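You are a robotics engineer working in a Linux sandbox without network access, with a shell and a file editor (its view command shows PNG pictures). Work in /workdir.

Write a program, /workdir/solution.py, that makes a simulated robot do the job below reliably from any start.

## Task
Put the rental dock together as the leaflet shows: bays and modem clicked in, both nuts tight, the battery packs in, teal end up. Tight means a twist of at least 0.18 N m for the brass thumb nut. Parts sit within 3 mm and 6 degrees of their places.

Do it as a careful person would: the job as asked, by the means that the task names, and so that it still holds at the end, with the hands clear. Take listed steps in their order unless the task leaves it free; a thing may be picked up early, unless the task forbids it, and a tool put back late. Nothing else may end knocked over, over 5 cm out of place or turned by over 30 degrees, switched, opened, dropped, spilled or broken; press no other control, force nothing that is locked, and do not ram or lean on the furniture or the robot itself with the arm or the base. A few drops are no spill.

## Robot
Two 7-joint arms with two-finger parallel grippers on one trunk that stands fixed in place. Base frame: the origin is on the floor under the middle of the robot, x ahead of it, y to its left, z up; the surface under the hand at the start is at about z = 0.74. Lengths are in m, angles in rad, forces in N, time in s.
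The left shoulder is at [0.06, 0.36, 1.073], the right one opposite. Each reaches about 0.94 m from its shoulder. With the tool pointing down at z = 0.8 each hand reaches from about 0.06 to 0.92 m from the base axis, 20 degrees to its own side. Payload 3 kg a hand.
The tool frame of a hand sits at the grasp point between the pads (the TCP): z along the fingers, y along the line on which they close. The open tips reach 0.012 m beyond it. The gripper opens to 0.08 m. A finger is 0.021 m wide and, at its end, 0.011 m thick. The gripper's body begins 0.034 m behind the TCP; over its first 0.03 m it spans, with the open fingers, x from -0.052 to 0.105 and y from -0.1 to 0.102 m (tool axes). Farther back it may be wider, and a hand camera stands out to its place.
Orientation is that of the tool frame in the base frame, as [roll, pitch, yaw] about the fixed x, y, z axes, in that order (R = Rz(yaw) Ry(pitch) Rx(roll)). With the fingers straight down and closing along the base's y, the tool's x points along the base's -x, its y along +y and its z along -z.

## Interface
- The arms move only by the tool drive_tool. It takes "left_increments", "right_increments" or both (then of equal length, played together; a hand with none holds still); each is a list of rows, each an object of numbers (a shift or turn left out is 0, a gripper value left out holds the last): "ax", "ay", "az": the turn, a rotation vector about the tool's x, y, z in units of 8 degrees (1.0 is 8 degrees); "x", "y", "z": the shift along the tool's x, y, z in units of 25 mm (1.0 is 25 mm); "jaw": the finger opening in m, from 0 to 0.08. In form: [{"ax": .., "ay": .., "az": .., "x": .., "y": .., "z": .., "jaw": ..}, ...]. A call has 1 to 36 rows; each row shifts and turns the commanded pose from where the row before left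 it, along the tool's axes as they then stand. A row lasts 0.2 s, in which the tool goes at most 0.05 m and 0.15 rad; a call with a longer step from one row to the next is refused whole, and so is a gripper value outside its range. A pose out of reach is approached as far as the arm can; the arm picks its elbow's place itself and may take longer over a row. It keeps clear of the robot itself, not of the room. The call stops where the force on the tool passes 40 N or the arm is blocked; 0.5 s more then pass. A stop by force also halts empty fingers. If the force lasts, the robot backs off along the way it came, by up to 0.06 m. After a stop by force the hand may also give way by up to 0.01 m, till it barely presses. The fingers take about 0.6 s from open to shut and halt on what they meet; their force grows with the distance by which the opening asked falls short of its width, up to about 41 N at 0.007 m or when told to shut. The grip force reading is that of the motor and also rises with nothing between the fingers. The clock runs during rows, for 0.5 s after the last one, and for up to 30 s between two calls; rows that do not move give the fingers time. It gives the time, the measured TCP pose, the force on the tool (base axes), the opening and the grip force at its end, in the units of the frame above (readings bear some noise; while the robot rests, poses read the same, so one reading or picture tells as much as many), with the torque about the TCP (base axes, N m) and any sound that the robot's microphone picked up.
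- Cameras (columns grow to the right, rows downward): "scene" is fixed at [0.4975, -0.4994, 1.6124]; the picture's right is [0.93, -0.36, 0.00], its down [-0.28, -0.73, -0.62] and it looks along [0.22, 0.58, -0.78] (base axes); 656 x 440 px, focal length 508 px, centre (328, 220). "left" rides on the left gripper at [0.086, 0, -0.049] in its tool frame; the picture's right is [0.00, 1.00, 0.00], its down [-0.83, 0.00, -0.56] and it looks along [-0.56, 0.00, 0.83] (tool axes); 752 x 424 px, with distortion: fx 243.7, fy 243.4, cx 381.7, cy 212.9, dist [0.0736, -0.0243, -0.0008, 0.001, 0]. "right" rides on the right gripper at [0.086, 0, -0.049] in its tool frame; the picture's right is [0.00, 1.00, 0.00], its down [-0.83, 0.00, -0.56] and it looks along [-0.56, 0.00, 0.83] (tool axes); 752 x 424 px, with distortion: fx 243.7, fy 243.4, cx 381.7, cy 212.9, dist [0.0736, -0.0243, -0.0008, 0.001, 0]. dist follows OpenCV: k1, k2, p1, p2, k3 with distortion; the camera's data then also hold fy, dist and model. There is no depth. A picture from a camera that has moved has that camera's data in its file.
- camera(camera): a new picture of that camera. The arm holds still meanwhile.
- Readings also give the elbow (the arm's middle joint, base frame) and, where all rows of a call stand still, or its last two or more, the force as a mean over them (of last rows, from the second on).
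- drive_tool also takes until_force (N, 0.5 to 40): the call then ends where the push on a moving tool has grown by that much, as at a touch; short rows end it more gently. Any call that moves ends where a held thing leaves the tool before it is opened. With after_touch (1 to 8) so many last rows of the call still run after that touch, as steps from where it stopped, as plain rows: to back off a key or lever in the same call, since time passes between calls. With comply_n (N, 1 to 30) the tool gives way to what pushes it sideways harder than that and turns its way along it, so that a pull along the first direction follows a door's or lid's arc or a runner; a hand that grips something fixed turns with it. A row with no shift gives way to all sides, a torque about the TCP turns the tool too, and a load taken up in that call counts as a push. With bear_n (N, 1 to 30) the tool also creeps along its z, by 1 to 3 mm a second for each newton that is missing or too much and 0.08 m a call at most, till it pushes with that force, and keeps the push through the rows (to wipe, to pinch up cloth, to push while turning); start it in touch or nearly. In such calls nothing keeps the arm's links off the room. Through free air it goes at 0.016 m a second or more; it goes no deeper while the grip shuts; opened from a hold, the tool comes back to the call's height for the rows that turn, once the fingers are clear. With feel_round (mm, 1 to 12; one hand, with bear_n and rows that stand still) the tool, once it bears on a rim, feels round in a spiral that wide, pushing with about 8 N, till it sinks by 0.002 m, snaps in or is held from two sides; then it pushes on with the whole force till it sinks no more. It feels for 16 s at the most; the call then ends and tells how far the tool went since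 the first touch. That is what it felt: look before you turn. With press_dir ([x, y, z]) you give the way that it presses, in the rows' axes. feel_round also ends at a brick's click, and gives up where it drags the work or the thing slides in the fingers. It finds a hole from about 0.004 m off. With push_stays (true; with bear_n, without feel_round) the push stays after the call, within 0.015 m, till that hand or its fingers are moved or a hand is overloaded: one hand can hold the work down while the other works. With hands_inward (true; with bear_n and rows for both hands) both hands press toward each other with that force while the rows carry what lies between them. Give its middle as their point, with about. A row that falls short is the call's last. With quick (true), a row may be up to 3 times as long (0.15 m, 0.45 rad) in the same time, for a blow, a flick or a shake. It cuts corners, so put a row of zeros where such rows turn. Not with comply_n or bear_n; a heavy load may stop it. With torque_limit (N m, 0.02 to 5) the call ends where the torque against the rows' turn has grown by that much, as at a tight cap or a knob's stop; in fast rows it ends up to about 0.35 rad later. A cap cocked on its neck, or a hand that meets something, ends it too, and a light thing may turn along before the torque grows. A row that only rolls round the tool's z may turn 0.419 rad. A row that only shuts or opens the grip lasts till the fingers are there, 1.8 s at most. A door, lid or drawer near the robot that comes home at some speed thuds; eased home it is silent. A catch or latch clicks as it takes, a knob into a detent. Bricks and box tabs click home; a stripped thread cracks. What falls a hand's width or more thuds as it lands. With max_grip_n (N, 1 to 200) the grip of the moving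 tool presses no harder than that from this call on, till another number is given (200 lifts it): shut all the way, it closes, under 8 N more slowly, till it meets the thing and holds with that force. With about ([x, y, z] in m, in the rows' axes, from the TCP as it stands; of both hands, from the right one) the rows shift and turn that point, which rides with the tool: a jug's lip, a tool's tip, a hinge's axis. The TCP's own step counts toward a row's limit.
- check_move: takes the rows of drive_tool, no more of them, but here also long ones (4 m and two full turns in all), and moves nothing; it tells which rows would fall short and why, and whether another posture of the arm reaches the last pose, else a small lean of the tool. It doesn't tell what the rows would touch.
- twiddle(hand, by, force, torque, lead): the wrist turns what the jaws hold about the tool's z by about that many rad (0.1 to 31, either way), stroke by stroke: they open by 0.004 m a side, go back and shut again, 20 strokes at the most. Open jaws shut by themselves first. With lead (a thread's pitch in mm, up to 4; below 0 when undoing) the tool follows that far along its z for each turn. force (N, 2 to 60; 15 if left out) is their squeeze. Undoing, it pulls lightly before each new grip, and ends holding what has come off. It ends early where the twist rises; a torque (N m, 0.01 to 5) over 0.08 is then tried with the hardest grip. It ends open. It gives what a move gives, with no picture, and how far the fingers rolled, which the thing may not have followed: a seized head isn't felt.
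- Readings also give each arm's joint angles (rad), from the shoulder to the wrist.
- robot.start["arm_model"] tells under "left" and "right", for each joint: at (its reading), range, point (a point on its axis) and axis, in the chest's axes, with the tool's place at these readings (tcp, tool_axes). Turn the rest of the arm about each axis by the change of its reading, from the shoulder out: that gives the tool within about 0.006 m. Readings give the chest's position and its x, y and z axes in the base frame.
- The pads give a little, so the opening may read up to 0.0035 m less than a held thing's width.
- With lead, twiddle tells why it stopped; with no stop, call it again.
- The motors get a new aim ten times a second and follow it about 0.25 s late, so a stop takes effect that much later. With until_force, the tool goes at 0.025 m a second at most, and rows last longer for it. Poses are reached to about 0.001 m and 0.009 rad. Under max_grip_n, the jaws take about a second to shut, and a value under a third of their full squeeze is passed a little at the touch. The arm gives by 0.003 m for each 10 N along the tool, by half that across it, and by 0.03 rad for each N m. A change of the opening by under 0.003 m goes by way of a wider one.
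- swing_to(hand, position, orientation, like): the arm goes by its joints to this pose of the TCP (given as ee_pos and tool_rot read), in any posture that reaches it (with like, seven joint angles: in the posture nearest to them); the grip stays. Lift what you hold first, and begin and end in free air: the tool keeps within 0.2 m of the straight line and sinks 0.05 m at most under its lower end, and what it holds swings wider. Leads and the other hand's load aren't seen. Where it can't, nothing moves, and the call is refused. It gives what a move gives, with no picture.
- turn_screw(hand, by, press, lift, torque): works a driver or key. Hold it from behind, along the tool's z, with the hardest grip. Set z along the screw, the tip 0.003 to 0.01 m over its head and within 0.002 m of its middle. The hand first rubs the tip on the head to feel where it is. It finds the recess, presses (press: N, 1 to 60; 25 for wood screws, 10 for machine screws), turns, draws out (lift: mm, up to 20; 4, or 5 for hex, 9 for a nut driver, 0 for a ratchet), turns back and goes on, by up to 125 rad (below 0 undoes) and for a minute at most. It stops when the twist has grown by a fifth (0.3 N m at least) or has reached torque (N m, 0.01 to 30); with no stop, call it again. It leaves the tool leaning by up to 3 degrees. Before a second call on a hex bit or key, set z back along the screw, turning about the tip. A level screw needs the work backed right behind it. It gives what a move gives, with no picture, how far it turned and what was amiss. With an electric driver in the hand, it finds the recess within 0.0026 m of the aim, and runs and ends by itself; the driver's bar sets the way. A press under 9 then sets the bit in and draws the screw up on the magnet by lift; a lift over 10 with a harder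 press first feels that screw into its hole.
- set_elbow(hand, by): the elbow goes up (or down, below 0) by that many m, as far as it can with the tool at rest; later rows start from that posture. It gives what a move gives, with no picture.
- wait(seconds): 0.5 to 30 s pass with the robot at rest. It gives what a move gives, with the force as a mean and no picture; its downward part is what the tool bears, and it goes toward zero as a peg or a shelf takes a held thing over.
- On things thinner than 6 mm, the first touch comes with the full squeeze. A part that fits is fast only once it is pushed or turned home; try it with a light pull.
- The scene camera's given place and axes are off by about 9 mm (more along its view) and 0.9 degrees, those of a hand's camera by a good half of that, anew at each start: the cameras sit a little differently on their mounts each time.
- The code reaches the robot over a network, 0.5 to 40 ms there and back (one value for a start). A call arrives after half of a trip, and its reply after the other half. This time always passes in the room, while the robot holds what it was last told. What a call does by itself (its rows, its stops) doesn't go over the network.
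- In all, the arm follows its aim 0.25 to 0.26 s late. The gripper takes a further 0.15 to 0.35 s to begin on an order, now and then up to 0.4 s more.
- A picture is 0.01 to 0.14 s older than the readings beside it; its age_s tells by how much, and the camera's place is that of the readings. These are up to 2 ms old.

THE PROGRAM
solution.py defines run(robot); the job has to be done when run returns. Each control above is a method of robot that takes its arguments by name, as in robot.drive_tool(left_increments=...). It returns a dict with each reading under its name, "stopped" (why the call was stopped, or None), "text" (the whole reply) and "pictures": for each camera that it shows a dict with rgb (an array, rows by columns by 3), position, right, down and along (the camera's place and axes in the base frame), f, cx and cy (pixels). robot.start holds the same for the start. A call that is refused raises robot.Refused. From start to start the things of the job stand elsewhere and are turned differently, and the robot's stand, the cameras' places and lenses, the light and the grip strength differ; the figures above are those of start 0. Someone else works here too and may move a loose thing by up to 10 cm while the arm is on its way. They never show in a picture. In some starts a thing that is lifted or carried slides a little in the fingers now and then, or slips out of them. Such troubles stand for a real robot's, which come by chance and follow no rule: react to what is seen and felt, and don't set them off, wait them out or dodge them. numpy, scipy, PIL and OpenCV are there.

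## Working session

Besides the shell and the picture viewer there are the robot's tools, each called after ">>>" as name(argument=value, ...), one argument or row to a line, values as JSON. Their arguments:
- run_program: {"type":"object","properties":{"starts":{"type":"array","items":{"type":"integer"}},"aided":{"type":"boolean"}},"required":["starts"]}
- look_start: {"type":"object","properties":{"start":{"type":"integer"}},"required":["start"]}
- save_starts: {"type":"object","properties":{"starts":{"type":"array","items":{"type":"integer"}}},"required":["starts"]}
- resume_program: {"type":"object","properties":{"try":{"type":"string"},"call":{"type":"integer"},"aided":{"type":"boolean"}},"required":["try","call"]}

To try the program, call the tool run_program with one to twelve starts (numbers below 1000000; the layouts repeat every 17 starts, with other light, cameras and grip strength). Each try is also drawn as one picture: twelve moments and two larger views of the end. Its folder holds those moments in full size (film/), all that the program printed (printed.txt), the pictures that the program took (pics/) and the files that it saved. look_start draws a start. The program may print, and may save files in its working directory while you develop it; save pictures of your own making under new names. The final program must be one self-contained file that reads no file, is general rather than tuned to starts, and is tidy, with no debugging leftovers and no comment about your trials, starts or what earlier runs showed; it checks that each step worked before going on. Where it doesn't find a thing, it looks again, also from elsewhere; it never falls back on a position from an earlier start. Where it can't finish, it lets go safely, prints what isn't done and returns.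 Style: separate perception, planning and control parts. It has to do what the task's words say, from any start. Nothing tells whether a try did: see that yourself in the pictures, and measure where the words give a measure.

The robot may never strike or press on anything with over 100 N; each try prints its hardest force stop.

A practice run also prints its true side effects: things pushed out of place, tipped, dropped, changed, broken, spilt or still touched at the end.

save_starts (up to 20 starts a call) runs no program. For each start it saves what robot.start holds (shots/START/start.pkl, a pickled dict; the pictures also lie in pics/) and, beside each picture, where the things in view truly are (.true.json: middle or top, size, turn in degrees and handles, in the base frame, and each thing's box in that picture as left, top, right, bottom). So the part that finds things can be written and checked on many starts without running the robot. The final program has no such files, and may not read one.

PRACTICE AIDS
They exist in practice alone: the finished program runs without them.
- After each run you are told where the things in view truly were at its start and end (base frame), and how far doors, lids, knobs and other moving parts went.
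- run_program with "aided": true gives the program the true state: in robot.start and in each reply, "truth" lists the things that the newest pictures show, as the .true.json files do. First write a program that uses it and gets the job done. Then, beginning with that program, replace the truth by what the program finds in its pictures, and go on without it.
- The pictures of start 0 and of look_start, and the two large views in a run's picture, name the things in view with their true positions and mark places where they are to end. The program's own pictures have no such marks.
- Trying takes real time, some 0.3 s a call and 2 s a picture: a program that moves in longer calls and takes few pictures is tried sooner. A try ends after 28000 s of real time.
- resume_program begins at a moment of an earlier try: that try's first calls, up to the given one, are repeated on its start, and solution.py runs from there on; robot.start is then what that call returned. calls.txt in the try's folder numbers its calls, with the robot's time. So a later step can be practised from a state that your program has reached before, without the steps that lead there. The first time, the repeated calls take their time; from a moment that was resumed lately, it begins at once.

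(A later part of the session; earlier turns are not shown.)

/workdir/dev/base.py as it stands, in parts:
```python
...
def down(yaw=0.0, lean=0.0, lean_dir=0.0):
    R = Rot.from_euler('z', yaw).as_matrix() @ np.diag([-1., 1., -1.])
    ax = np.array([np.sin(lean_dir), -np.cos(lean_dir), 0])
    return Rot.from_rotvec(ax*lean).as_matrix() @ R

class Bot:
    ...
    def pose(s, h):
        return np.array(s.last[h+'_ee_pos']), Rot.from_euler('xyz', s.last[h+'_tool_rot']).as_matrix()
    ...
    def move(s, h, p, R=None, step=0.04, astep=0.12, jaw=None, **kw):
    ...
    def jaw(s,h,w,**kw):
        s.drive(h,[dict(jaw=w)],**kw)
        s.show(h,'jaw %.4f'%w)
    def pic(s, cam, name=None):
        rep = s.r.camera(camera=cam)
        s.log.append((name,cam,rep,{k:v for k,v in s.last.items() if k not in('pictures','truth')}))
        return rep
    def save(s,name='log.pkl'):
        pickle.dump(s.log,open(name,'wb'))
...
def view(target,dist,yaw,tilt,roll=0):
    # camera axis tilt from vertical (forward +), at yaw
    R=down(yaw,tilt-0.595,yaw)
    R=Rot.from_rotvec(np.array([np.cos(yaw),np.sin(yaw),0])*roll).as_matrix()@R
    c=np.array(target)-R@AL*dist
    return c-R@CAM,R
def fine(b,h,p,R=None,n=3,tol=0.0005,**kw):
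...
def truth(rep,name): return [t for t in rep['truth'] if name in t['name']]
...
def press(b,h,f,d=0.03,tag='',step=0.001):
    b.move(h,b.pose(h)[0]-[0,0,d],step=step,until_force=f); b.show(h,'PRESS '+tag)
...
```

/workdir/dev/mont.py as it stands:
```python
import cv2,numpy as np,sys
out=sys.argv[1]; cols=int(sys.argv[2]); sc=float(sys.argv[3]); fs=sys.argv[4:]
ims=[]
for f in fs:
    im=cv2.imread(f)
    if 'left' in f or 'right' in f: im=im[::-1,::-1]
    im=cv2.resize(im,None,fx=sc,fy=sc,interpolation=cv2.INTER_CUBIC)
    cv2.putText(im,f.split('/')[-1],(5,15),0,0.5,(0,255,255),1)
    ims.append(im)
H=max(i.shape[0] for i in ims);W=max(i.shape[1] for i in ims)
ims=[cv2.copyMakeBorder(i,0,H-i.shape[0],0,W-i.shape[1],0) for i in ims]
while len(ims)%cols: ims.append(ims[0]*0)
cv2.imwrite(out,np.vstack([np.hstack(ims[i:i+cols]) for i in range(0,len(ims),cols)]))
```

```bash
cd /workdir && cat $(ls -d runs/*|tail -1)/printed.txt | sed "s/(' nut', //; s/-90.0, 0, \[0.748, 0.819\]//" | cut -c1-300
```

```text
## start [[0.636, 0.156, 0.815], 78.0, 0, [0.807, 0.823]), ('case', [0.651, 0.061, 0.783], )] [0.6359, 0.1558, 0.823] [3.135, 0.0, 3.141] [-0.1, -1.4, -2.5] [-0.07, 0.0, -0.02] 0.0245 210.4  []
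[0.312, 0.555, 0.028, 1.979, -0.037, 0.611, 0.368]
## stroke 0 [[0.636, 0.156, 0.815], 8.0, 0, [0.807, 0.823]), ('case', [0.651, 0.061, 0.783], )] [0.6357, 0.1559, 0.8232] [3.14, 0.002, 1.934] [-1.0, -3.5, -2.3] [-0.01, 0.03, -0.01] 0.0241 212.6  []
## stroke 1 [[0.636, 0.156, 0.815], -61.0, 0, [0.807, 0.823]), ('case', [0.651, 0.061, 0.783], )] [0.6359, 0.1559, 0.8239] [3.14, 0.0, 1.939] [0.1, -0.9, -0.3] [0.01, 0.01, -0.04] 0.0247 217.4  []
## stroke 2 [[0.636, 0.156, 0.815], -131.0, 0, [0.807, 0.823]), ('case', [0.651, 0.061, 0.783], )] [0.6359, 0.1559, 0.8242] [3.138, -0.004, 1.939] [-0.4, -1.0, -0.4] [-0.02, 0.01, 0.0] 0.0238 222.2  []
## stroke 3 [[0.636, 0.156, 0.815], 160.0, 0, [0.807, 0.823]), ('case', [0.651, 0.061, 0.783], )] [0.636, 0.1569, 0.8243] [3.136, 0.002, 1.937] [0.2, -1.4, 0.8] [0.02, 0.01, -0.02] 0.0248 227.1  []
## stroke 4 [[0.636, 0.156, 0.814], 89.0, 0, [0.806, 0.822]), ('case', [0.651, 0.061, 0.783], )] [0.6361, 0.1556, 0.8233] [3.138, 0.003, 1.936] [-1.4, -3.2, 0.1] [-0.03, 0.0, -0.01] 0.0233 231.9  []
## stroke 5 [[0.636, 0.156, 0.814], 21.0, 0, [0.806, 0.822]), ('case', [0.651, 0.061, 0.783], )] [0.6359, 0.1566, 0.8232] [3.138, 0.0, 1.941] [-3.2, -0.4, -0.4] [-0.04, -0.03, -0.05] 0.025 236.5  []
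## stroke 6 [[0.636, 0.156, 0.814], -48.0, 0, [0.806, 0.822]), ('case', [0.651, 0.061, 0.783], )] [0.6363, 0.1558, 0.8244] [3.138, 0.0, 1.937] [-0.2, -0.9, 1.0] [-0.04, 0.04, -0.02] 0.0231 241.3  []
## stroke 7 [[0.636, 0.156, 0.814], -117.0, 0, [0.806, 0.822]), ('case', [0.651, 0.061, 0.783], )] [0.6362, 0.156, 0.8241] [3.138, -0.002, 1.946] [0.7, -0.9, 0.4] [-0.02, -0.01, -0.03] 0.0249 246.2  []
## stroke 8 [[0.636, 0.156, 0.813], 179.0, 0, [0.805, 0.821]), ('case', [0.651, 0.061, 0.783], )] [0.6359, 0.1563, 0.8236] [3.134, 0.0, 1.943] [-1.4, -2.4, -0.2] [-0.04, -0.01, -0.02] 0.023 250.8  []
## stroke 9 [[0.636, 0.156, 0.813], 110.0, 0, [0.805, 0.821]), ('case', [0.651, 0.061, 0.783], )] [0.636, 0.1561, 0.8235] [3.138, -0.002, 1.944] [0.4, -1.2, 0.1] [-0.03, -0.02, 0.03] 0.0248 255.4  []
## stroke 10 [[0.636, 0.156, 0.813], 43.0, 0, [0.805, 0.821]), ('case', [0.651, 0.061, 0.783], )] [0.6359, 0.1562, 0.8234] [3.14, -0.002, 1.946] [0.3, -0.7, -0.9] [0.0, 0.0, -0.01] 0.0229 260.6  []
## stroke 11 [[0.636, 0.156, 0.813], -26.0, 0, [0.805, 0.821]), ('case', [0.651, 0.061, 0.783], )] [0.636, 0.156, 0.8235] [3.136, 0.002, 1.939] [-0.9, -3.4, 0.7] [-0.02, -0.02, 0.03] 0.0249 265.2  []
## stroke 12 [[0.636, 0.157, 0.812], -92.0, 0, [0.804, 0.82]), ('case', [0.651, 0.061, 0.783], )] [0.6363, 0.1556, 0.8232] [3.138, 0.0, 1.946] [0.0, -3.5, -0.4] [-0.01, -0.02, 0.04] 0.0234 270.2  []
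## stroke 13 [[0.636, 0.157, 0.812], -161.0, 0, [0.804, 0.82]), ('case', [0.651, 0.062, 0.783], )] [0.6364, 0.1548, 0.8242] [3.138, 0.0, 1.946] [3.5, -2.9, 0.4] [-0.01, 0.06, 0.01] 0.0249 275.0  []
## stroke 14 [[0.636, 0.156, 0.812], 133.0, 0, [0.804, 0.82]), ('case', [0.651, 0.061, 0.783], )] [0.636, 0.1555, 0.8241] [3.137, 0.002, 1.943] [-0.7, -3.6, 0.0] [-0.16, 0.04, -0.02] 0.0234 280.0  []
## stroke 15 [[0.636, 0.156, 0.812], 64.0, 0, [0.804, 0.82]), ('case', [0.651, 0.061, 0.783], )] [0.6361, 0.1555, 0.8238] [3.138, 0.0, 1.948] [-0.2, -0.8, 0.1] [0.0, 0.04, -0.01] 0.025 284.8  []
## stroke 16 [[0.636, 0.156, 0.812], -2.0, 0, [0.804, 0.82]), ('case', [0.651, 0.061, 0.783], )] [0.6358, 0.1556, 0.8236] [3.14, 0.0, 1.946] [0.7, -2.3, -0.1] [-0.03, 0.02, -0.02] 0.0232 290.1  []
## stroke 17 [[0.636, 0.156, 0.811], -71.0, 0, [0.803, 0.819]), ('case', [0.651, 0.061, 0.783], )] [0.6361, 0.1556, 0.8241] [3.138, 0.002, 1.948] [-0.6, -3.3, 0.3] [0.0, -0.02, -0.04] 0.0246 295.4  []
## stroke 18 [[0.636, 0.156, 0.811], -136.0, 0, [0.803, 0.819]), ('case', [0.651, 0.061, 0.783], )] [0.636, 0.1556, 0.8239] [3.14, 0.002, 1.95] [0.0, -3.4, 0.8] [-0.05, 0.02, 0.0] 0.0232 300.2  []
## stroke 19 [[0.636, 0.156, 0.811], 155.0, 0, [0.803, 0.819]), ('case', [0.651, 0.061, 0.783], )] [0.636, 0.1557, 0.8239] [3.135, -0.003, 1.948] [-1.7, -3.4, 0.0] [-0.04, -0.03, 0.03] 0.0248 305.0  []
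## stroke 20 [[0.636, 0.157, 0.811], 90.0, 0, [0.803, 0.819]), ('case', [0.651, 0.062, 0.783], )] [0.636, 0.1559, 0.8239] [3.137, -0.005, 1.95] [-2.2, 0.5, 0.2] [0.0, -0.01, 0.03] 0.0232 310.0  []
## stroke 21 [[0.636, 0.157, 0.81], 20.0, 0, [0.802, 0.818]), ('case', [0.651, 0.062, 0.783], )] [0.6358, 0.1562, 0.8236] [3.135, 0.0, 1.948] [-2.9, 0.8, 0.0] [-0.01, -0.05, -0.05] 0.0247 314.9  []
## stroke 22 [[0.636, 0.156, 0.81], -47.0, 0, [0.802, 0.818]), ('case', [0.651, 0.061, 0.783], )] [0.6358, 0.1559, 0.8246] [3.138, 0.0, 1.953] [-0.2, 0.4, 2.2] [-0.02, 0.01, 0.01] 0.0231 319.7  []
## stroke 23 [[0.636, 0.156, 0.81], -116.0, 0, [0.802, 0.818]), ('case', [0.651, 0.061, 0.783], )] [0.6359, 0.1563, 0.8244] [3.135, -0.004, 1.953] [-0.8, -1.0, 3.0] [0.0, -0.03, 0.0] 0.0248 324.5  []
## stroke 24 [[0.636, 0.156, 0.81], 180.0, 0, [0.802, 0.818]), ('case', [0.651, 0.061, 0.783], )] [0.6362, 0.1555, 0.8235] [3.134, -0.004, 1.952] [-0.8, -3.0, -0.2] [0.03, 0.0, 0.02] 0.0232 329.5  []
## stroke 25 [[0.636, 0.156, 0.809], 111.0, 0, [0.801, 0.817]), ('case', [0.651, 0.061, 0.783], )] [0.636, 0.1555, 0.8227] [3.135, -0.005, 1.955] [-0.4, -2.9, 0.1] [-0.01, -0.05, 0.02] 0.0248 334.4  []
## stroke 26 [[0.636, 0.157, 0.809], 44.0, 0, [0.801, 0.817]), ('case', [0.651, 0.062, 0.783], )] [0.636, 0.1559, 0.8241] [3.138, 0.0, 1.957] [-1.1, -2.4, 1.0] [-0.04, -0.04, -0.03] 0.0232 339.0  []
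## stroke 27 [[0.636, 0.157, 0.809], -25.0, 0, [0.801, 0.817]), ('case', [0.651, 0.062, 0.783], )] [0.636, 0.1554, 0.8243] [3.14, -0.003, 1.957] [-1.0, -1.4, 0.2] [0.01, -0.02, 0.02] 0.0245 343.8  []
## stroke 28 [[0.636, 0.157, 0.809], -91.0, 0, [0.801, 0.817]), ('case', [0.651, 0.062, 0.783], )] [0.6362, 0.1556, 0.8236] [3.14, -0.002, 1.957] [-0.7, -1.2, 0.2] [0.03, -0.06, -0.03] 0.0232 348.6  []
## stroke 29 [[0.636, 0.157, 0.808], -160.0, 0, [0.8, 0.816]), ('case', [0.651, 0.062, 0.783], )] [0.6359, 0.1557, 0.8238] [3.14, -0.004, 1.957] [-1.0, -1.1, 1.8] [0.05, 0.09, 0.03] 0.0248 353.5  []
## stroke 30 [[0.636, 0.157, 0.808], 134.0, 0, [0.8, 0.816]), ('case', [0.651, 0.062, 0.783], )] [0.6357, 0.1566, 0.8232] [3.14, -0.004, 1.953] [-3.0, 1.5, 1.1] [0.0, -0.03, 0.01] 0.0233 358.4  []
## stroke 31 [[0.636, 0.157, 0.808], 65.0, 0, [0.8, 0.816]), ('case', [0.651, 0.062, 0.783], )] [0.6361, 0.1555, 0.8233] [3.138, 0.002, 1.956] [2.4, -3.9, -0.5] [-0.01, 0.01, -0.01] 0.0249 363.2  []
## stroke 32 [[0.636, 0.157, 0.808], 43.0, 0, [0.8, 0.816]), ('case', [0.651, 0.062, 0.783], )] [0.6357, 0.1566, 0.8248] [3.133, 0.003, 2.719] [-0.4, 1.3, -0.1] [0.02, 0.0, -0.01] 0.0232 367.9 stopped in row 5 (left hand): the torque grew by the amount asked; the commanded pose is n []
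## fine 0 [[0.636, 0.157, 0.808], 41.0, 0, [0.8, 0.816]), ('case', [0.651, 0.062, 0.783], )] [0.6357, 0.1565, 0.8248] [3.133, 0.003, 2.676] [-0.7, -0.3, 0.1] [-0.02, 0.01, 0.04] 0.0232 368.6  []
## fine 1 [[0.636, 0.157, 0.808], 39.0, 0, [0.8, 0.816]), ('case', [0.651, 0.062, 0.783], )] [0.6357, 0.1565, 0.8248] [3.133, 0.004, 2.639] [-1.3, 0.3, 1.4] [-0.05, 0.0, 0.11] 0.0232 369.3  []
## fine 2 [[0.636, 0.157, 0.808], 36.0, 0, [0.8, 0.816]), ('case', [0.651, 0.062, 0.783], )] [0.6357, 0.1565, 0.8248] [3.134, 0.005, 2.599] [1.6, -0.2, -0.6] [0.02, 0.08, 0.08] 0.0232 370.0  []
## fine 3 [[0.636, 0.157, 0.808], 34.0, 0, [0.8, 0.816]), ('case', [0.651, 0.062, 0.783], )] [0.6357, 0.1565, 0.8248] [3.134, 0.003, 2.564] [-2.8, 0.9, -0.2] [-0.07, -0.01, 0.21] 0.0232 370.7  []
## fine 4 [[0.636, 0.157, 0.808], 32.0, 0, [0.8, 0.816]), ('case', [0.651, 0.062, 0.783], )] [0.6357, 0.1565, 0.8248] [3.135, 0.004, 2.522] [-0.1, 0.9, 0.6] [0.06, 0.11, 0.15] 0.0232 371.4  []
## fine 5 [[0.636, 0.157, 0.808], 30.0, 0, [0.8, 0.816]), ('case', [0.651, 0.062, 0.783], )] [0.6357, 0.1565, 0.8248] [3.134, 0.004, 2.484] [0.8, -1.6, 0.1] [-0.02, -0.05, 0.2] 0.0232 372.1  []
## fine 6 [[0.636, 0.157, 0.808], 28.0, 0, [0.8, 0.816]), ('case', [0.651, 0.062, 0.783], )] [0.6357, 0.1565, 0.8248] [3.135, 0.003, 2.447] [1.1, 0.1, -0.7] [-0.09, 0.07, 0.32] 0.0232 372.9  []
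## fine 7 [[0.636, 0.157, 0.808], 26.0, 0, [0.8, 0.816]), ('case', [0.651, 0.062, 0.783], )] [0.6358, 0.1565, 0.8248] [3.136, 0.004, 2.411] [0.5, -0.4, -0.2] [-0.03, 0.0, 0.28] 0.0232 373.6  []
## fine 8 [[0.636, 0.157, 0.808], 24.0, 0, [0.8, 0.816]), ('case', [0.651, 0.062, 0.783], )] [0.6358, 0.1564, 0.8247] [3.133, 0.0, 2.368] [-0.4, 1.5, 0.2] [-0.11, 0.1, 0.37] 0.0232 374.4  []
## fine 9 [[0.636, 0.157, 0.808], 22.0, 0, [0.8, 0.816]), ('case', [0.651, 0.062, 0.783], )] [0.6357, 0.1565, 0.8247] [3.133, 0.002, 2.328] [3.8, -1.2, 0.1] [-0.04, 0.05, 0.48] 0.0233 375.1  []
## fine 10 [[0.636, 0.157, 0.808], 21.0, 0, [0.8, 0.816]), ('case', [0.651, 0.062, 0.783], )] [0.6357, 0.1565, 0.8247] [3.135, 0.003, 2.29] [1.0, -0.8, 0.2] [-0.1, 0.17, 0.5] 0.0233 375.8  []
## fine 11 [[0.636, 0.157, 0.808], 19.0, 0, [0.8, 0.816]), ('case', [0.651, 0.062, 0.783], )] [0.6357, 0.1565, 0.8247] [3.135, 0.004, 2.255] [2.2, -0.7, -0.1] [0.05, -0.13, 0.53] 0.0233 376.5  []
## fine 12 [[0.636, 0.157, 0.808], 17.0, 0, [0.8, 0.816]), ('case', [0.651, 0.062, 0.783], )] [0.6357, 0.1565, 0.8247] [3.133, 0.002, 2.212] [-1.0, -0.9, -0.3] [-0.04, -0.16, 0.5] 0.0233 377.2  []
## fine 13 [[0.636, 0.157, 0.808], 17.0, 0, [0.8, 0.816]), ('case', [0.651, 0.062, 0.783], )] [0.6357, 0.1565, 0.8247] [3.133, 0.002, 2.174] [2.6, -1.0, 0.1] [-0.01, 0.01, 0.67] 0.0237 377.9  []
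## fine 14 [[0.636, 0.157, 0.808], 16.0, 0, [0.8, 0.816]), ('case', [0.651, 0.062, 0.783], )] [0.6357, 0.1567, 0.8247] [3.135, 0.003, 2.136] [1.1, 0.1, -0.3] [-0.11, 0.19, 0.58] 0.0237 378.6  []
## fine 15 [[0.636, 0.157, 0.808], 16.0, 0, [0.8, 0.816]), ('case', [0.651, 0.062, 0.783], )] [0.6357, 0.1566, 0.8247] [3.135, 0.0, 2.094] [0.9, -0.3, 1.0] [-0.06, 0.12, 0.57] 0.0242 379.4  []
## fine 16 [[0.636, 0.157, 0.808], 16.0, 0, [0.8, 0.816]), ('case', [0.651, 0.062, 0.783], )] [0.6356, 0.1569, 0.8248] [3.136, 0.0, 2.049] [-2.1, 1.7, -0.2] [-0.01, -0.12, 0.23] 0.0241 380.8  []
## fine 17 [[0.636, 0.157, 0.808], 16.0, 0, [0.8, 0.816]), ('case', [0.651, 0.062, 0.783], )] [0.6357, 0.1568, 0.8248] [3.135, -0.005, 2.013] [0.2, -0.6, -2.8] [-0.03, 0.06, 0.47] 0.0241 381.5  []
## fine 18 [[0.636, 0.157, 0.808], 16.0, 0, [0.8, 0.816]), ('case', [0.651, 0.062, 0.783], )] [0.6357, 0.1569, 0.8249] [3.138, -0.005, 1.967] [-0.7, 0.8, -0.5] [-0.11, 0.26, 0.32] 0.0245 382.2  []
## fine 19 [[0.636, 0.157, 0.808], 15.0, 0, [0.8, 0.816]), ('case', [0.651, 0.062, 0.783], )] [0.6357, 0.1566, 0.825] [3.134, 0.0, 1.928] [0.9, 1.9, -2.2] [-0.01, -0.04, 0.39] 0.0247 382.9  []
## fine 20 [[0.636, 0.157, 0.808], 15.0, 0, [0.8, 0.816]), ('case', [0.651, 0.062, 0.783], )] [0.6358, 0.1564, 0.8251] [3.133, -0.005, 1.885] [0.7, 0.5, -2.4] [-0.07, 0.11, 0.33] 0.0248 383.8  []
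## fine 21 [[0.636, 0.157, 0.808], 15.0, 0, [0.8, 0.816]), ('case', [0.651, 0.062, 0.783], )] [0.6358, 0.1565, 0.8251] [3.136, -0.005, 1.849] [-0.7, -0.2, -1.9] [-0.03, -0.11, 0.19] 0.0248 384.5  []
## fine 22 [[0.636, 0.157, 0.808], 15.0, 0, [0.8, 0.816]), ('case', [0.651, 0.062, 0.783], )] [0.6357, 0.1567, 0.8252] [3.136, 0.0, 1.806] [0.8, 0.8, -2.1] [-0.06, 0.22, 0.23] 0.0248 385.2  []
## fine 23 [[0.636, 0.157, 0.808], 15.0, 0, [0.8, 0.816]), ('case', [0.651, 0.062, 0.783], )] [0.6358, 0.1564, 0.8253] [3.135, -0.004, 1.757] [0.9, 0.4, 0.8] [-0.02, -0.08, 0.18] 0.0247 386.6  []
## fine 24 [[0.636, 0.157, 0.808], 15.0, 0, [0.8, 0.816]), ('case', [0.651, 0.062, 0.783], )] [0.6358, 0.1564, 0.8252] [3.136, -0.002, 1.719] [-0.3, -1.9, 1.8] [-0.04, 0.05, 0.2] 0.0244 387.4  []
jaw 0.0400 left [0.6358 0.1568 0.8247] [3.133, -0.009, 1.719]  F [0.3, 0.4, 0.6] T [-0.01, 0.05, -0.02] w 0.0403 0.1 t 388.3 []
## open [[0.636, 0.157, 0.808], 15.0, 0, [0.8, 0.816]), ('case', [0.651, 0.062, 0.783], )] [0.6358, 0.1568, 0.8247] [3.133, -0.009, 1.719] [0.3, 0.4, 0.6] [-0.01, 0.05, -0.02] 0.0403 388.3  []
```

```bash
cd /workdir && cat > dev/e15.py <<'EOF'
def tn(b,h,tag,*names):
    r=b.pic(h); print('##',tag,[(t['name'][-4:],t['centre'],t['yaw'],t['tilt'],t['foot_top_z']) for n in names for t in truth(r,n)])
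def run(robot):
    b=Bot(robot)
    b.move('left',[0.5,0.4,1.05],down())
    h='right'
    C=np.array([0.6503,0.0605,0])
    for tg,d,yaw,tilt in [(C+[0.0515,0,0.82],0.17,0,0.15),(C+[0.03,0,0.82],0.2,1.2,0.3),(C+[0,0,0.8],0.25,0.3,0.7),([0.815,-0.2,0.82],0.24,0,0.8),([0.815,-0.2,0.82],0.22,0.6,0.6),([0.625,-0.175,0.85],0.22,0,0.6)]:
        p,R=view(tg,d,yaw,tilt); print(p); b.move(h,p,R); b.pic(h)
    g=np.array([0.815,-0.2,0.852])
    R=down(np.pi/2)
    b.move(h,g+[0,0,0.1],R,jaw=0.03); b.pic(h)
    fine(b,h,g,R,step=0.02); b.pic(h); b.jaw(h,0); tn(b,h,'grip','sign')
    off=b.pose(h)[0]-[0.815,-0.2,0.748]
    b.move(h,g+[0,0,0.03],step=0.003,until_force=10)
    b.move(h,g+[0,0,0.12],step=0.02); tn(b,h,'lift','sign')
    S=C+[0.0525,0,0]
    b.move(h,S+[0,0,0.97])
    fine(b,h,S+[0,0,0.825+off[2]],step=0.02); tn(b,h,'above','sign','cover')
    press(b,h,4,0.04,tag='off %.4f'%off[2]); tn(b,h,'pressed','sign')
    press(b,h,8,0.04,tag='off %.4f'%off[2]); tn(b,h,'pressed','sign')
    b.jaw(h,0.02); b.move(h,b.pose(h)[0]+[0,0,0.06]); tn(b,h,'end','sign')
    b.move(h,[0.6,-0.12,0.99],down())
    for k in range(3):
        g=np.array([0.625+(k==0)*0.0006,-0.12-0.055*k,0.864])
        R=down()
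        b.move(h,g+[0,0,0.13],R,jaw=0.028); b.pic(h)
        fine(b,h,g,R,step=0.02); b.pic(h); b.jaw(h,0); tn(b,h,'grip','pack')
        off=b.pose(h)[0]-[g[0],g[1],0.748]
        b.move(h,g+[0,0,0.03],step=0.003,until_force=10)
        b.move(h,g+[0,0,0.14],step=0.02); tn(b,h,'lift','pack')
        S=C+[-0.015,0.045*(1-k),0]
        b.move(h,S+[0,0,1.004])
        fine(b,h,S+[0,0,0.815+off[2]],step=0.02); tn(b,h,'above','pack','bay')
        press(b,h,4,0.06,step=0.002,tag='off %.4f'%off[2]); tn(b,h,'pressed','pack')
        press(b,h,20,0.04,tag='off %.4f'%off[2]); tn(b,h,'pressed','pack')
        b.jaw(h,0.022); b.move(h,S+[0,0,0.99]); tn(b,h,'end','pack','sign')
    b.save()
EOF
cat dev/base.py dev/e15.py > solution.py
```

```text
(no output)
```

>>> resume_program(
  try="runs/015_start0",
  call=166,
  aided=true,
)

```text
start 0: the program ran to its end; ended at 520 s after 104 calls; force stops 0; side effects: none; picture: runs/017_start0/film.png
truly, at the start (base frame, m): dock cover middle [0.82, 0.06, 0.771], turned -90.0 degrees; rent sign middle [0.815, -0.2, 0.803], turned -90.0 degrees; slim battery pack middle [0.625, -0.12, 0.808], turned -90.0 degrees; slim battery pack middle [0.625, -0.175, 0.808], turned -90.0 degrees; slim battery pack middle [0.625, -0.23, 0.808], turned -90.0 degrees; charging bay middle [0.607, 0.225, 0.773], turned -66.0 degrees; charging bay middle [0.794, 0.343, 0.773], turned -175.0 degrees; charging bay middle [0.594, 0.43, 0.773], turned 150.0 degrees; modem plug middle [0.556, -0.028, 0.763], turned 30.0 degrees; brass thumb nut middle [0.88, 0.21, 0.756], turned -152.0 degrees; brass thumb nut middle [0.752, 0.389, 0.756], turned 79.0 degrees; rental dock case middle [0.65, 0.06, 0.783], turned -90.0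 degrees; rental dock board middle [0.735, 0.06, 0.758], turned -90.0 degrees
truly, at the end (base frame, m): dock cover middle [0.651, 0.06, 0.807], turned -90.0 degrees; rent sign middle [0.7, 0.053, 0.863], turned -90.0 degrees; slim battery pack middle [0.635, 0.106, 0.828], turned -90.0 degrees; slim battery pack middle [0.635, 0.061, 0.828], turned -90.0 degrees; slim battery pack middle [0.635, 0.015, 0.828], turned -90.0 degrees; charging bay middle [0.635, 0.016, 0.785], turned -90.0 degrees; charging bay middle [0.635, 0.061, 0.785], turned -90.0 degrees; charging bay middle [0.635, 0.106, 0.785], turned 90.0 degrees; brass thumb nut middle [0.88, 0.21, 0.756], turned -151.0 degrees; brass thumb nut middle [0.635, 0.156, 0.808], turned -178.0 degrees; rental dock case middle [0.65, 0.061, 0.783], turned -90.0 degrees; rental dock board middle [0.735, 0.06, 0.758], turned -90.0 degrees
 [0.768, 0.888]), ('pack', [0.625, -0.23, 0.808], -90.0, 0, [0.748, 0.868])]
jaw 0.0220 right [0.6352 0.0603 0.8825] [3.14, -0.004, -3.138]  F [0.8, -0.4, -0.3] T [0.01, -0.01, 0.02] w 0.0225 0.1 t 492.5 []
## end [('pack', [0.635, 0.106, 0.828], -90.0, 0, [0.768, 0.888]), ('pack', [0.635, 0.061, 0.828], -90.0, 0, [0.768, 0.888]), ('pack', [0.625, -0.23, 0.808], -90.0, 0, [0.748, 0.868]), ('sign', [0.7, 0.052, 0.863], -90.0, 10, [0.804, 0.922])]
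jaw 0.0000 right [ 0.6255 -0.23    0.8634] [3.136, -0.007, 3.14]  F [0.5, 0.0, -0.7] T [0.02, 0.01, 0.02] w 0.0147 41.4 t 500.2 []
## grip [('pack', [0.635, 0.106, 0.828], -90.0, 0, [0.768, 0.888]), ('pack', [0.635, 0.061, 0.828], -90.0, 0, [0.768, 0.888]), ('pack', [0.625, -0.23, 0.808], -90.0, 0, [0.748, 0.868])]
## lift [('pack', [0.635, 0.106, 0.828], -90.0, 0, [0.768, 0.888]), ('pack', [0.635, 0.061, 0.828], -90.0, 0, [0.768, 0.888]), ('pack', [0.625, -0.231, 0.949], -90.0, 1, [0.889, 1.009])]
## above [('pack', [0.635, 0.106, 0.828], -90.0, 0, [0.768, 0.888]), ('pack', [0.635, 0.061, 0.828], -90.0, 0, [0.768, 0.888]), ('pack', [0.636, 0.015, 0.874], -90.0, 1, [0.813, 0.934]), (' bay', [0.635, 0.016, 0.785], -90.0, 0, [0.76, 0.81]), (' bay', [0.635, 0.061, 0.785], -90.0, 0, [0.76, 0.81]), (' bay', [0.635, 0.106, 0.785], 90.0, 0, [0.76, 0.81])]
PRESS off 0.1154 right [0.6356 0.0159 0.8837] [-3.142, -0.002, 3.138] stopped in row 26 (right hand): the force on the tool changed by as much as was asked F [-0.6, 0.2, 0.2] T [0.0, 0.02, 0.02] w 0.0147 40.9 t 514.4 []
## pressed [('pack', [0.635, 0.106, 0.828], -90.0, 0, [0.768, 0.888]), ('pack', [0.635, 0.061, 0.828], -90.0, 0, [0.768, 0.888]), ('pack', [0.636, 0.016, 0.828], -90.0, 0, [0.768, 0.888])]
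PRESS off 0.1154 right [0.6356 0.016  0.8836] [-3.14, -0.003, 3.138] stopped in row 15 (right hand): the force on the tool changed by as much as was asked F [0.5, -0.5, 1.1] T [-0.03, 0.07, 0.02] w 0.0147 41.0 t 517.9 []
## pressed [('pack', [0.635, 0.106, 0.828], -90.0, 0, [0.768, 0.888]), ('pack', [0.635, 0.061, 0.828], -90.0, 0, [0.768, 0.888]), ('pack', [0.636, 0.016, 0.828], -90.0, 0, [0.768, 0.888])]
jaw 0.0220 right [0.6342 0.0152 0.8829] [-3.14, -0.003, 3.138]  F [0.2, 0.0, 1.5] T [0.01, 0.01, -0.01] w 0.0228 0.0 t 519.4 []
## end [('pack', [0.635, 0.106, 0.828], -90.0, 0, [0.768, 0.888]), ('pack', [0.635, 0.061, 0.828], -90.0, 0, [0.768, 0.888]), ('pack', [0.635, 0.015, 0.828], -90.0, 0, [0.768, 0.888]), ('sign', [0.7, 0.053, 0.863], -90.0, 9, [0.804, 0.922])]
```

```bash
cd /workdir; cat $(ls -d runs/*|tail -1)/printed.txt | cut -c1-330; R=$(ls -d runs/*|tail -1); ls $R/pics | grep png | tr '\n' ' '; python3 dev/mont.py tmp/a.png 3 0.8 $(ls $R/pics/*.png| head -12)
```

```text
[0.7329948  0.0605     0.90678377]
[0.6835697  0.06891017 0.93912237]
[0.58317602 0.03973612 0.95147024]
[ 0.73713537 -0.2         0.95673236]
[ 0.78374839 -0.22138037  0.95297234]
[ 0.58713467 -0.175       0.98297234]
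jaw 0.0000 right [ 0.8147 -0.2002  0.8524] [-3.14, 0.0, -1.578]  F [0.0, 0.9, 1.3] T [0.0, -0.02, 0.01] w 0.0021 41.2 t 422.5 []
## grip [('sign', [0.815, -0.2, 0.803], -90.0, 0, [0.748, 0.858])]
## lift [('sign', [0.816, -0.199, 0.92], -90.0, 0, [0.865, 0.975])]
## above [('sign', [0.703, 0.06, 0.879], -90.0, 0, [0.824, 0.934]), ('over', [0.651, 0.06, 0.807], -90.0, 0, [0.794, 0.82])]
PRESS off 0.1044 right [0.703  0.0596 0.9244] [3.141, 0.0, -1.571] stopped in row 7 (right hand): the force on the tool changed by as much as was asked F [0.2, -0.5, 0.5] T [0.02, 0.02, 0.04] w 0.0021 41.4 t 433.4 []
## pressed [('sign', [0.703, 0.06, 0.875], -90.0, 0, [0.82, 0.93])]
PRESS off 0.1044 right [0.7034 0.06   0.9243] [3.141, 0.0, -1.569] stopped in row 6 (right hand): the force on the tool changed by as much as was asked F [0.6, -0.2, -0.1] T [0.02, 0.03, 0.03] w 0.0021 40.4 t 435.2 []
## pressed [('sign', [0.703, 0.06, 0.875], -90.0, 0, [0.82, 0.93])]
jaw 0.0200 right [0.7034 0.0599 0.9242] [3.141, 0.0, -1.569]  F [0.1, 0.1, -1.0] T [0.02, -0.04, -0.01] w 0.0199 0.1 t 436.3 []
## end [('sign', [0.7, 0.051, 0.863], -89.0, 11, [0.804, 0.922])]
jaw 0.0000 right [ 0.6258 -0.1196  0.8647] [3.14, 0.005, -3.138]  F [-0.1, -0.4, 0.1] T [0.02, 0.02, -0.01] w 0.0145 41.2 t 444.9 []
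## grip [('pack', [0.626, -0.12, 0.808], -90.0, 0, [0.748, 0.868]), ('pack', [0.625, -0.175, 0.808], -90.0, 0, [0.748, 0.868]), ('pack', [0.625, -0.23, 0.808], -90.0, 0, [0.748, 0.868])]
## lift [('pack', [0.627, -0.121, 0.948], -90.0, 1, [0.888, 1.008]), ('pack', [0.625, -0.175, 0.808], -90.0, 0, [0.748, 0.868]), ('pack', [0.625, -0.23, 0.808], -90.0, 0, [0.748, 0.868])]
## above [('pack', [0.635, 0.105, 0.875], -90.0, 1, [0.815, 0.935]), ('pack', [0.625, -0.175, 0.808], -90.0, 0, [0.748, 0.868]), ('pack', [0.625, -0.23, 0.808], -90.0, 0, [0.748, 0.868]), (' bay', [0.635, 0.016, 0.785], -90.0, 0, [0.76, 0.81]), (' bay', [0.635, 0.061, 0.785], -90.0, 0, [0.76, 0.81]), (' bay', [0.635, 0.106, 0.78
PRESS off 0.1167 right [0.6346 0.1054 0.8847] [3.14, 0.003, -3.138] stopped in row 27 (right hand): the force on the tool changed by as much as was asked F [0.0, -0.4, -0.3] T [0.0, -0.03, 0.01] w 0.0145 41.4 t 460.4 []
## pressed [('pack', [0.634, 0.106, 0.828], -90.0, 0, [0.768, 0.888]), ('pack', [0.625, -0.175, 0.808], -90.0, 0, [0.748, 0.868]), ('pack', [0.625, -0.23, 0.808], -90.0, 0, [0.748, 0.868])]
PRESS off 0.1167 right [0.6353 0.1063 0.8847] [3.14, 0.003, -3.14] stopped in row 14 (right hand): the force on the tool changed by as much as was asked F [-1.3, -0.3, 1.8] T [-0.01, -0.04, -0.03] w 0.0145 40.6 t 463.7 []
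## pressed [('pack', [0.635, 0.106, 0.828], -90.0, 0, [0.768, 0.888]), ('pack', [0.625, -0.175, 0.808], -90.0, 0, [0.748, 0.868]), ('pack', [0.625, -0.23, 0.808], -90.0, 0, [0.748, 0.868])]
jaw 0.0220 right [0.6349 0.1052 0.8836] [3.14, 0.003, -3.14]  F [0.4, 0.2, 0.2] T [0.0, 0.0, -0.03] w 0.0227 0.0 t 464.8 []
## end [('pack', [0.635, 0.106, 0.828], -90.0, 0, [0.768, 0.888]), ('pack', [0.625, -0.175, 0.808], -90.0, 0, [0.748, 0.868]), ('pack', [0.625, -0.23, 0.808], -90.0, 0, [0.748, 0.868]), ('sign', [0.7, 0.052, 0.863], -89.0, 10, [0.804, 0.922])]
jaw 0.0000 right [ 0.6253 -0.1748  0.8635] [-3.14, 0.002, -3.14]  F [-0.1, 0.2, -0.8] T [-0.04, -0.01, 0.01] w 0.0144 40.8 t 472.5 []
## grip [('pack', [0.635, 0.106, 0.828], -90.0, 0, [0.768, 0.888]), ('pack', [0.625, -0.175, 0.808], -90.0, 0, [0.748, 0.868]), ('pack', [0.625, -0.23, 0.808], -90.0, 0, [0.748, 0.868])]
## lift [('pack', [0.635, 0.106, 0.828], -90.0, 0, [0.768, 0.888]), ('pack', [0.623, -0.176, 0.948], -90.0, 0, [0.888, 1.008]), ('pack', [0.625, -0.23, 0.808], -90.0, 0, [0.748, 0.868])]
## above [('pack', [0.635, 0.106, 0.828], -90.0, 0, [0.768, 0.888]), ('pack', [0.634, 0.06, 0.875], -90.0, 0, [0.815, 0.935]), ('pack', [0.625, -0.23, 0.808], -90.0, 0, [0.748, 0.868]), (' bay', [0.635, 0.016, 0.785], -90.0, 0, [0.76, 0.81]), (' bay', [0.635, 0.061, 0.785], -90.0, 0, [0.76, 0.81]), (' bay', [0.635, 0.106, 0.785]
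PRESS off 0.1155 right [0.6353 0.0601 0.8835] [3.14, -0.002, -3.138] stopped in row 26 (right hand): the force on the tool changed by as much as was asked F [1.0, -0.1, 0.0] T [-0.05, -0.07, 0.02] w 0.0144 40.6 t 487.9 []
## pressed [('pack', [0.635, 0.106, 0.828], -90.0, 0, [0.768, 0.888]), ('pack', [0.635, 0.06, 0.828], -90.0, 0, [0.768, 0.888]), ('pack', [0.625, -0.23, 0.808], -90.0, 0, [0.748, 0.868])]
PRESS off 0.1155 right [0.6356 0.0616 0.8833] [3.14, -0.004, -3.136] stopped in row 14 (right hand): the force on the tool changed by as much as was asked F [0.5, -0.3, 2.0] T [-0.03, -0.09, 0.01] w 0.0144 40.6 t 491.3 []
## pressed [('pack', [0.635, 0.106, 0.828], -90.0, 0, [0.768, 0.888]), ('pack', [0.635, 0.061, 0.828], -90.0, 0, [0.768, 0.888]), ('pack', [0.625, -0.23, 0.808], -90.0, 0, [0.748, 0.868])]
jaw 0.0220 right [0.6352 0.0603 0.8825] [3.14, -0.004, -3.138]  F [0.8, -0.4, -0.3] T [0.01, -0.01, 0.02] w 0.0225 0.1 t 492.5 []
## end [('pack', [0.635, 0.106, 0.828], -90.0, 0, [0.768, 0.888]), ('pack', [0.635, 0.061, 0.828], -90.0, 0, [0.768, 0.888]), ('pack', [0.625, -0.23, 0.808], -90.0, 0, [0.748, 0.868]), ('sign', [0.7, 0.052, 0.863], -90.0, 10, [0.804, 0.922])]
jaw 0.0000 right [ 0.6255 -0.23    0.8634] [3.136, -0.007, 3.14]  F [0.5, 0.0, -0.7] T [0.02, 0.01, 0.02] w 0.0147 41.4 t 500.2 []
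## grip [('pack', [0.635, 0.106, 0.828], -90.0, 0, [0.768, 0.888]), ('pack', [0.635, 0.061, 0.828], -90.0, 0, [0.768, 0.888]), ('pack', [0.625, -0.23, 0.808], -90.0, 0, [0.748, 0.868])]
## lift [('pack', [0.635, 0.106, 0.828], -90.0, 0, [0.768, 0.888]), ('pack', [0.635, 0.061, 0.828], -90.0, 0, [0.768, 0.888]), ('pack', [0.625, -0.231, 0.949], -90.0, 1, [0.889, 1.009])]
## above [('pack', [0.635, 0.106, 0.828], -90.0, 0, [0.768, 0.888]), ('pack', [0.635, 0.061, 0.828], -90.0, 0, [0.768, 0.888]), ('pack', [0.636, 0.015, 0.874], -90.0, 1, [0.813, 0.934]), (' bay', [0.635, 0.016, 0.785], -90.0, 0, [0.76, 0.81]), (' bay', [0.635, 0.061, 0.785], -90.0, 0, [0.76, 0.81]), (' bay', [0.635, 0.106, 0.785
PRESS off 0.1154 right [0.6356 0.0159 0.8837] [-3.142, -0.002, 3.138] stopped in row 26 (right hand): the force on the tool changed by as much as was asked F [-0.6, 0.2, 0.2] T [0.0, 0.02, 0.02] w 0.0147 40.9 t 514.4 []
## pressed [('pack', [0.635, 0.106, 0.828], -90.0, 0, [0.768, 0.888]), ('pack', [0.635, 0.061, 0.828], -90.0, 0, [0.768, 0.888]), ('pack', [0.636, 0.016, 0.828], -90.0, 0, [0.768, 0.888])]
PRESS off 0.1154 right [0.6356 0.016  0.8836] [-3.14, -0.003, 3.138] stopped in row 15 (right hand): the force on the tool changed by as much as was asked F [0.5, -0.5, 1.1] T [-0.03, 0.07, 0.02] w 0.0147 41.0 t 517.9 []
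## pressed [('pack', [0.635, 0.106, 0.828], -90.0, 0, [0.768, 0.888]), ('pack', [0.635, 0.061, 0.828], -90.0, 0, [0.768, 0.888]), ('pack', [0.636, 0.016, 0.828], -90.0, 0, [0.768, 0.888])]
jaw 0.0220 right [0.6342 0.0152 0.8829] [-3.14, -0.003, 3.138]  F [0.2, 0.0, 1.5] T [0.01, 0.01, -0.01] w 0.0228 0.0 t 519.4 []
## end [('pack', [0.635, 0.106, 0.828], -90.0, 0, [0.768, 0.888]), ('pack', [0.635, 0.061, 0.828], -90.0, 0, [0.768, 0.888]), ('pack', [0.635, 0.015, 0.828], -90.0, 0, [0.768, 0.888]), ('sign', [0.7, 0.053, 0.863], -90.0, 9, [0.804, 0.922])]
205_left.png 208_right.png 210_right.png 212_right.png 214_right.png 216_right.png 218_right.png 220_right.png 226_right.png 228_right.png 231_right.png 236_right.png 238_right.png 240_right.png 243_right.png 247_right.png 249_right.png 251_right.png 254_right.png 258_right.png 260_right.png 262_right.png 266_right.png 268_right.png 272_right.png 274_right.png 277_right.png 283_right.png 285_right.png 288_right.png 291_right.png 293_right.png 297_right.png 299_right.png 302_right.png 306_right.png 308_right.png 311_right.png 314_right.png 
```

View /workdir/tmp/a.png

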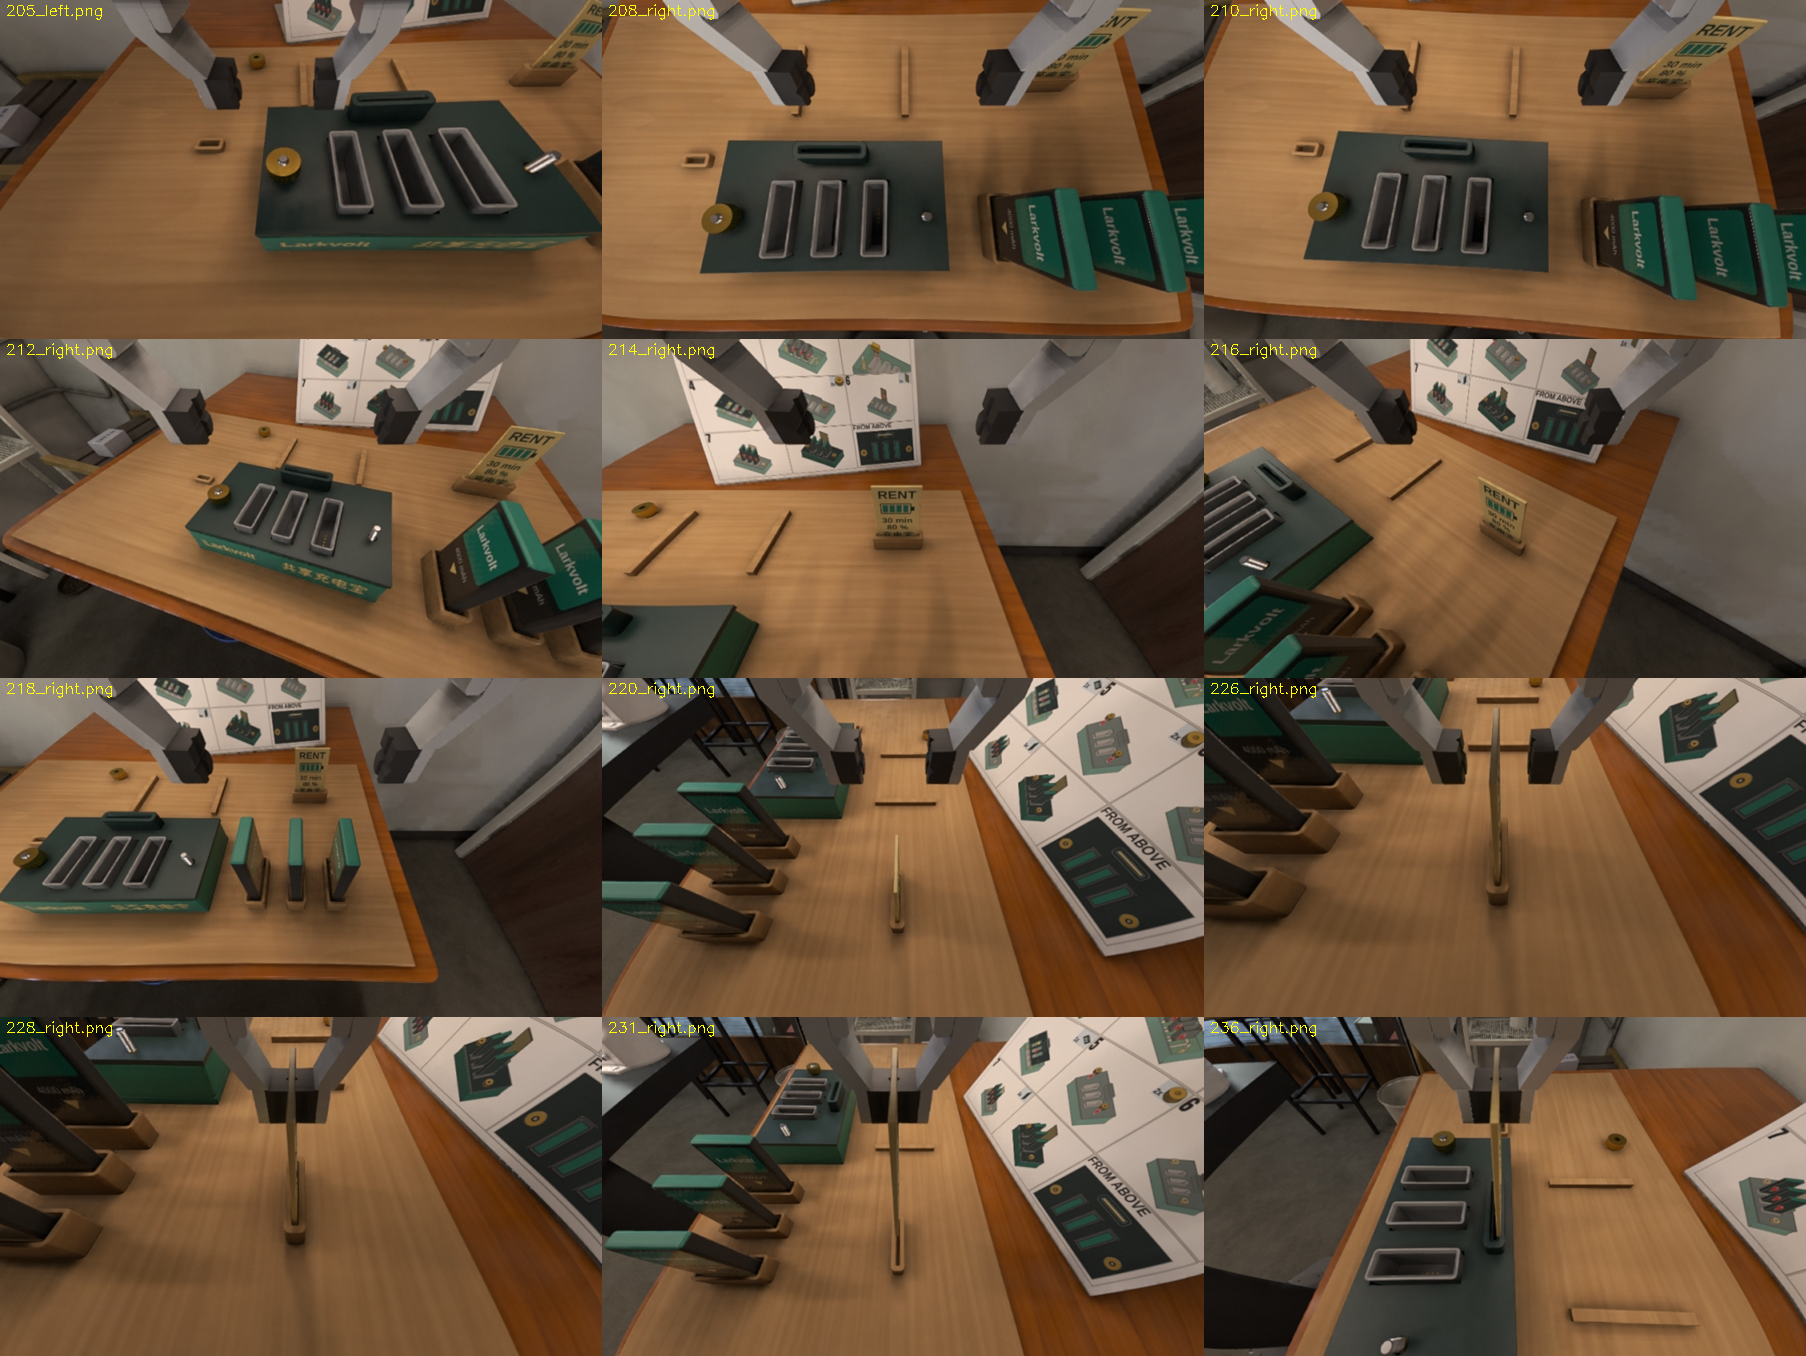

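```bash
cd /workdir && cat > dev/e16.py <<'EOF'
def run(robot):
    b=Bot(robot)
    t0=time.time(); c0=time.process_time()
    print(list(robot.start.keys()))
    for i in range(3):
        b.move('left',[0.5,0.45,1.05],down()); b.move('left',[0.55,0.15,1.05],down())
    t1=time.time(); k=b.last['clock']
    for i in range(4): b.pic('left')
    t2=time.time()
    b.last=robot.wait(seconds=10)
    t3=time.time()
    a=np.random.rand(400,400); 
    for i in range(50): a@a
    t4=time.time()
    b.last=robot.wait(seconds=0.5)
    print('moves',t1-t0,'sim',k,'pics',t2-t1,'wait10',t3-t2,'matmul',t4-t3,time.process_time()-c0,b.last['clock'],'abs',t0%1000,time.time()%1000)
EOF
cat dev/base.py dev/e16.py > solution.py
```

```text
(no output)
```

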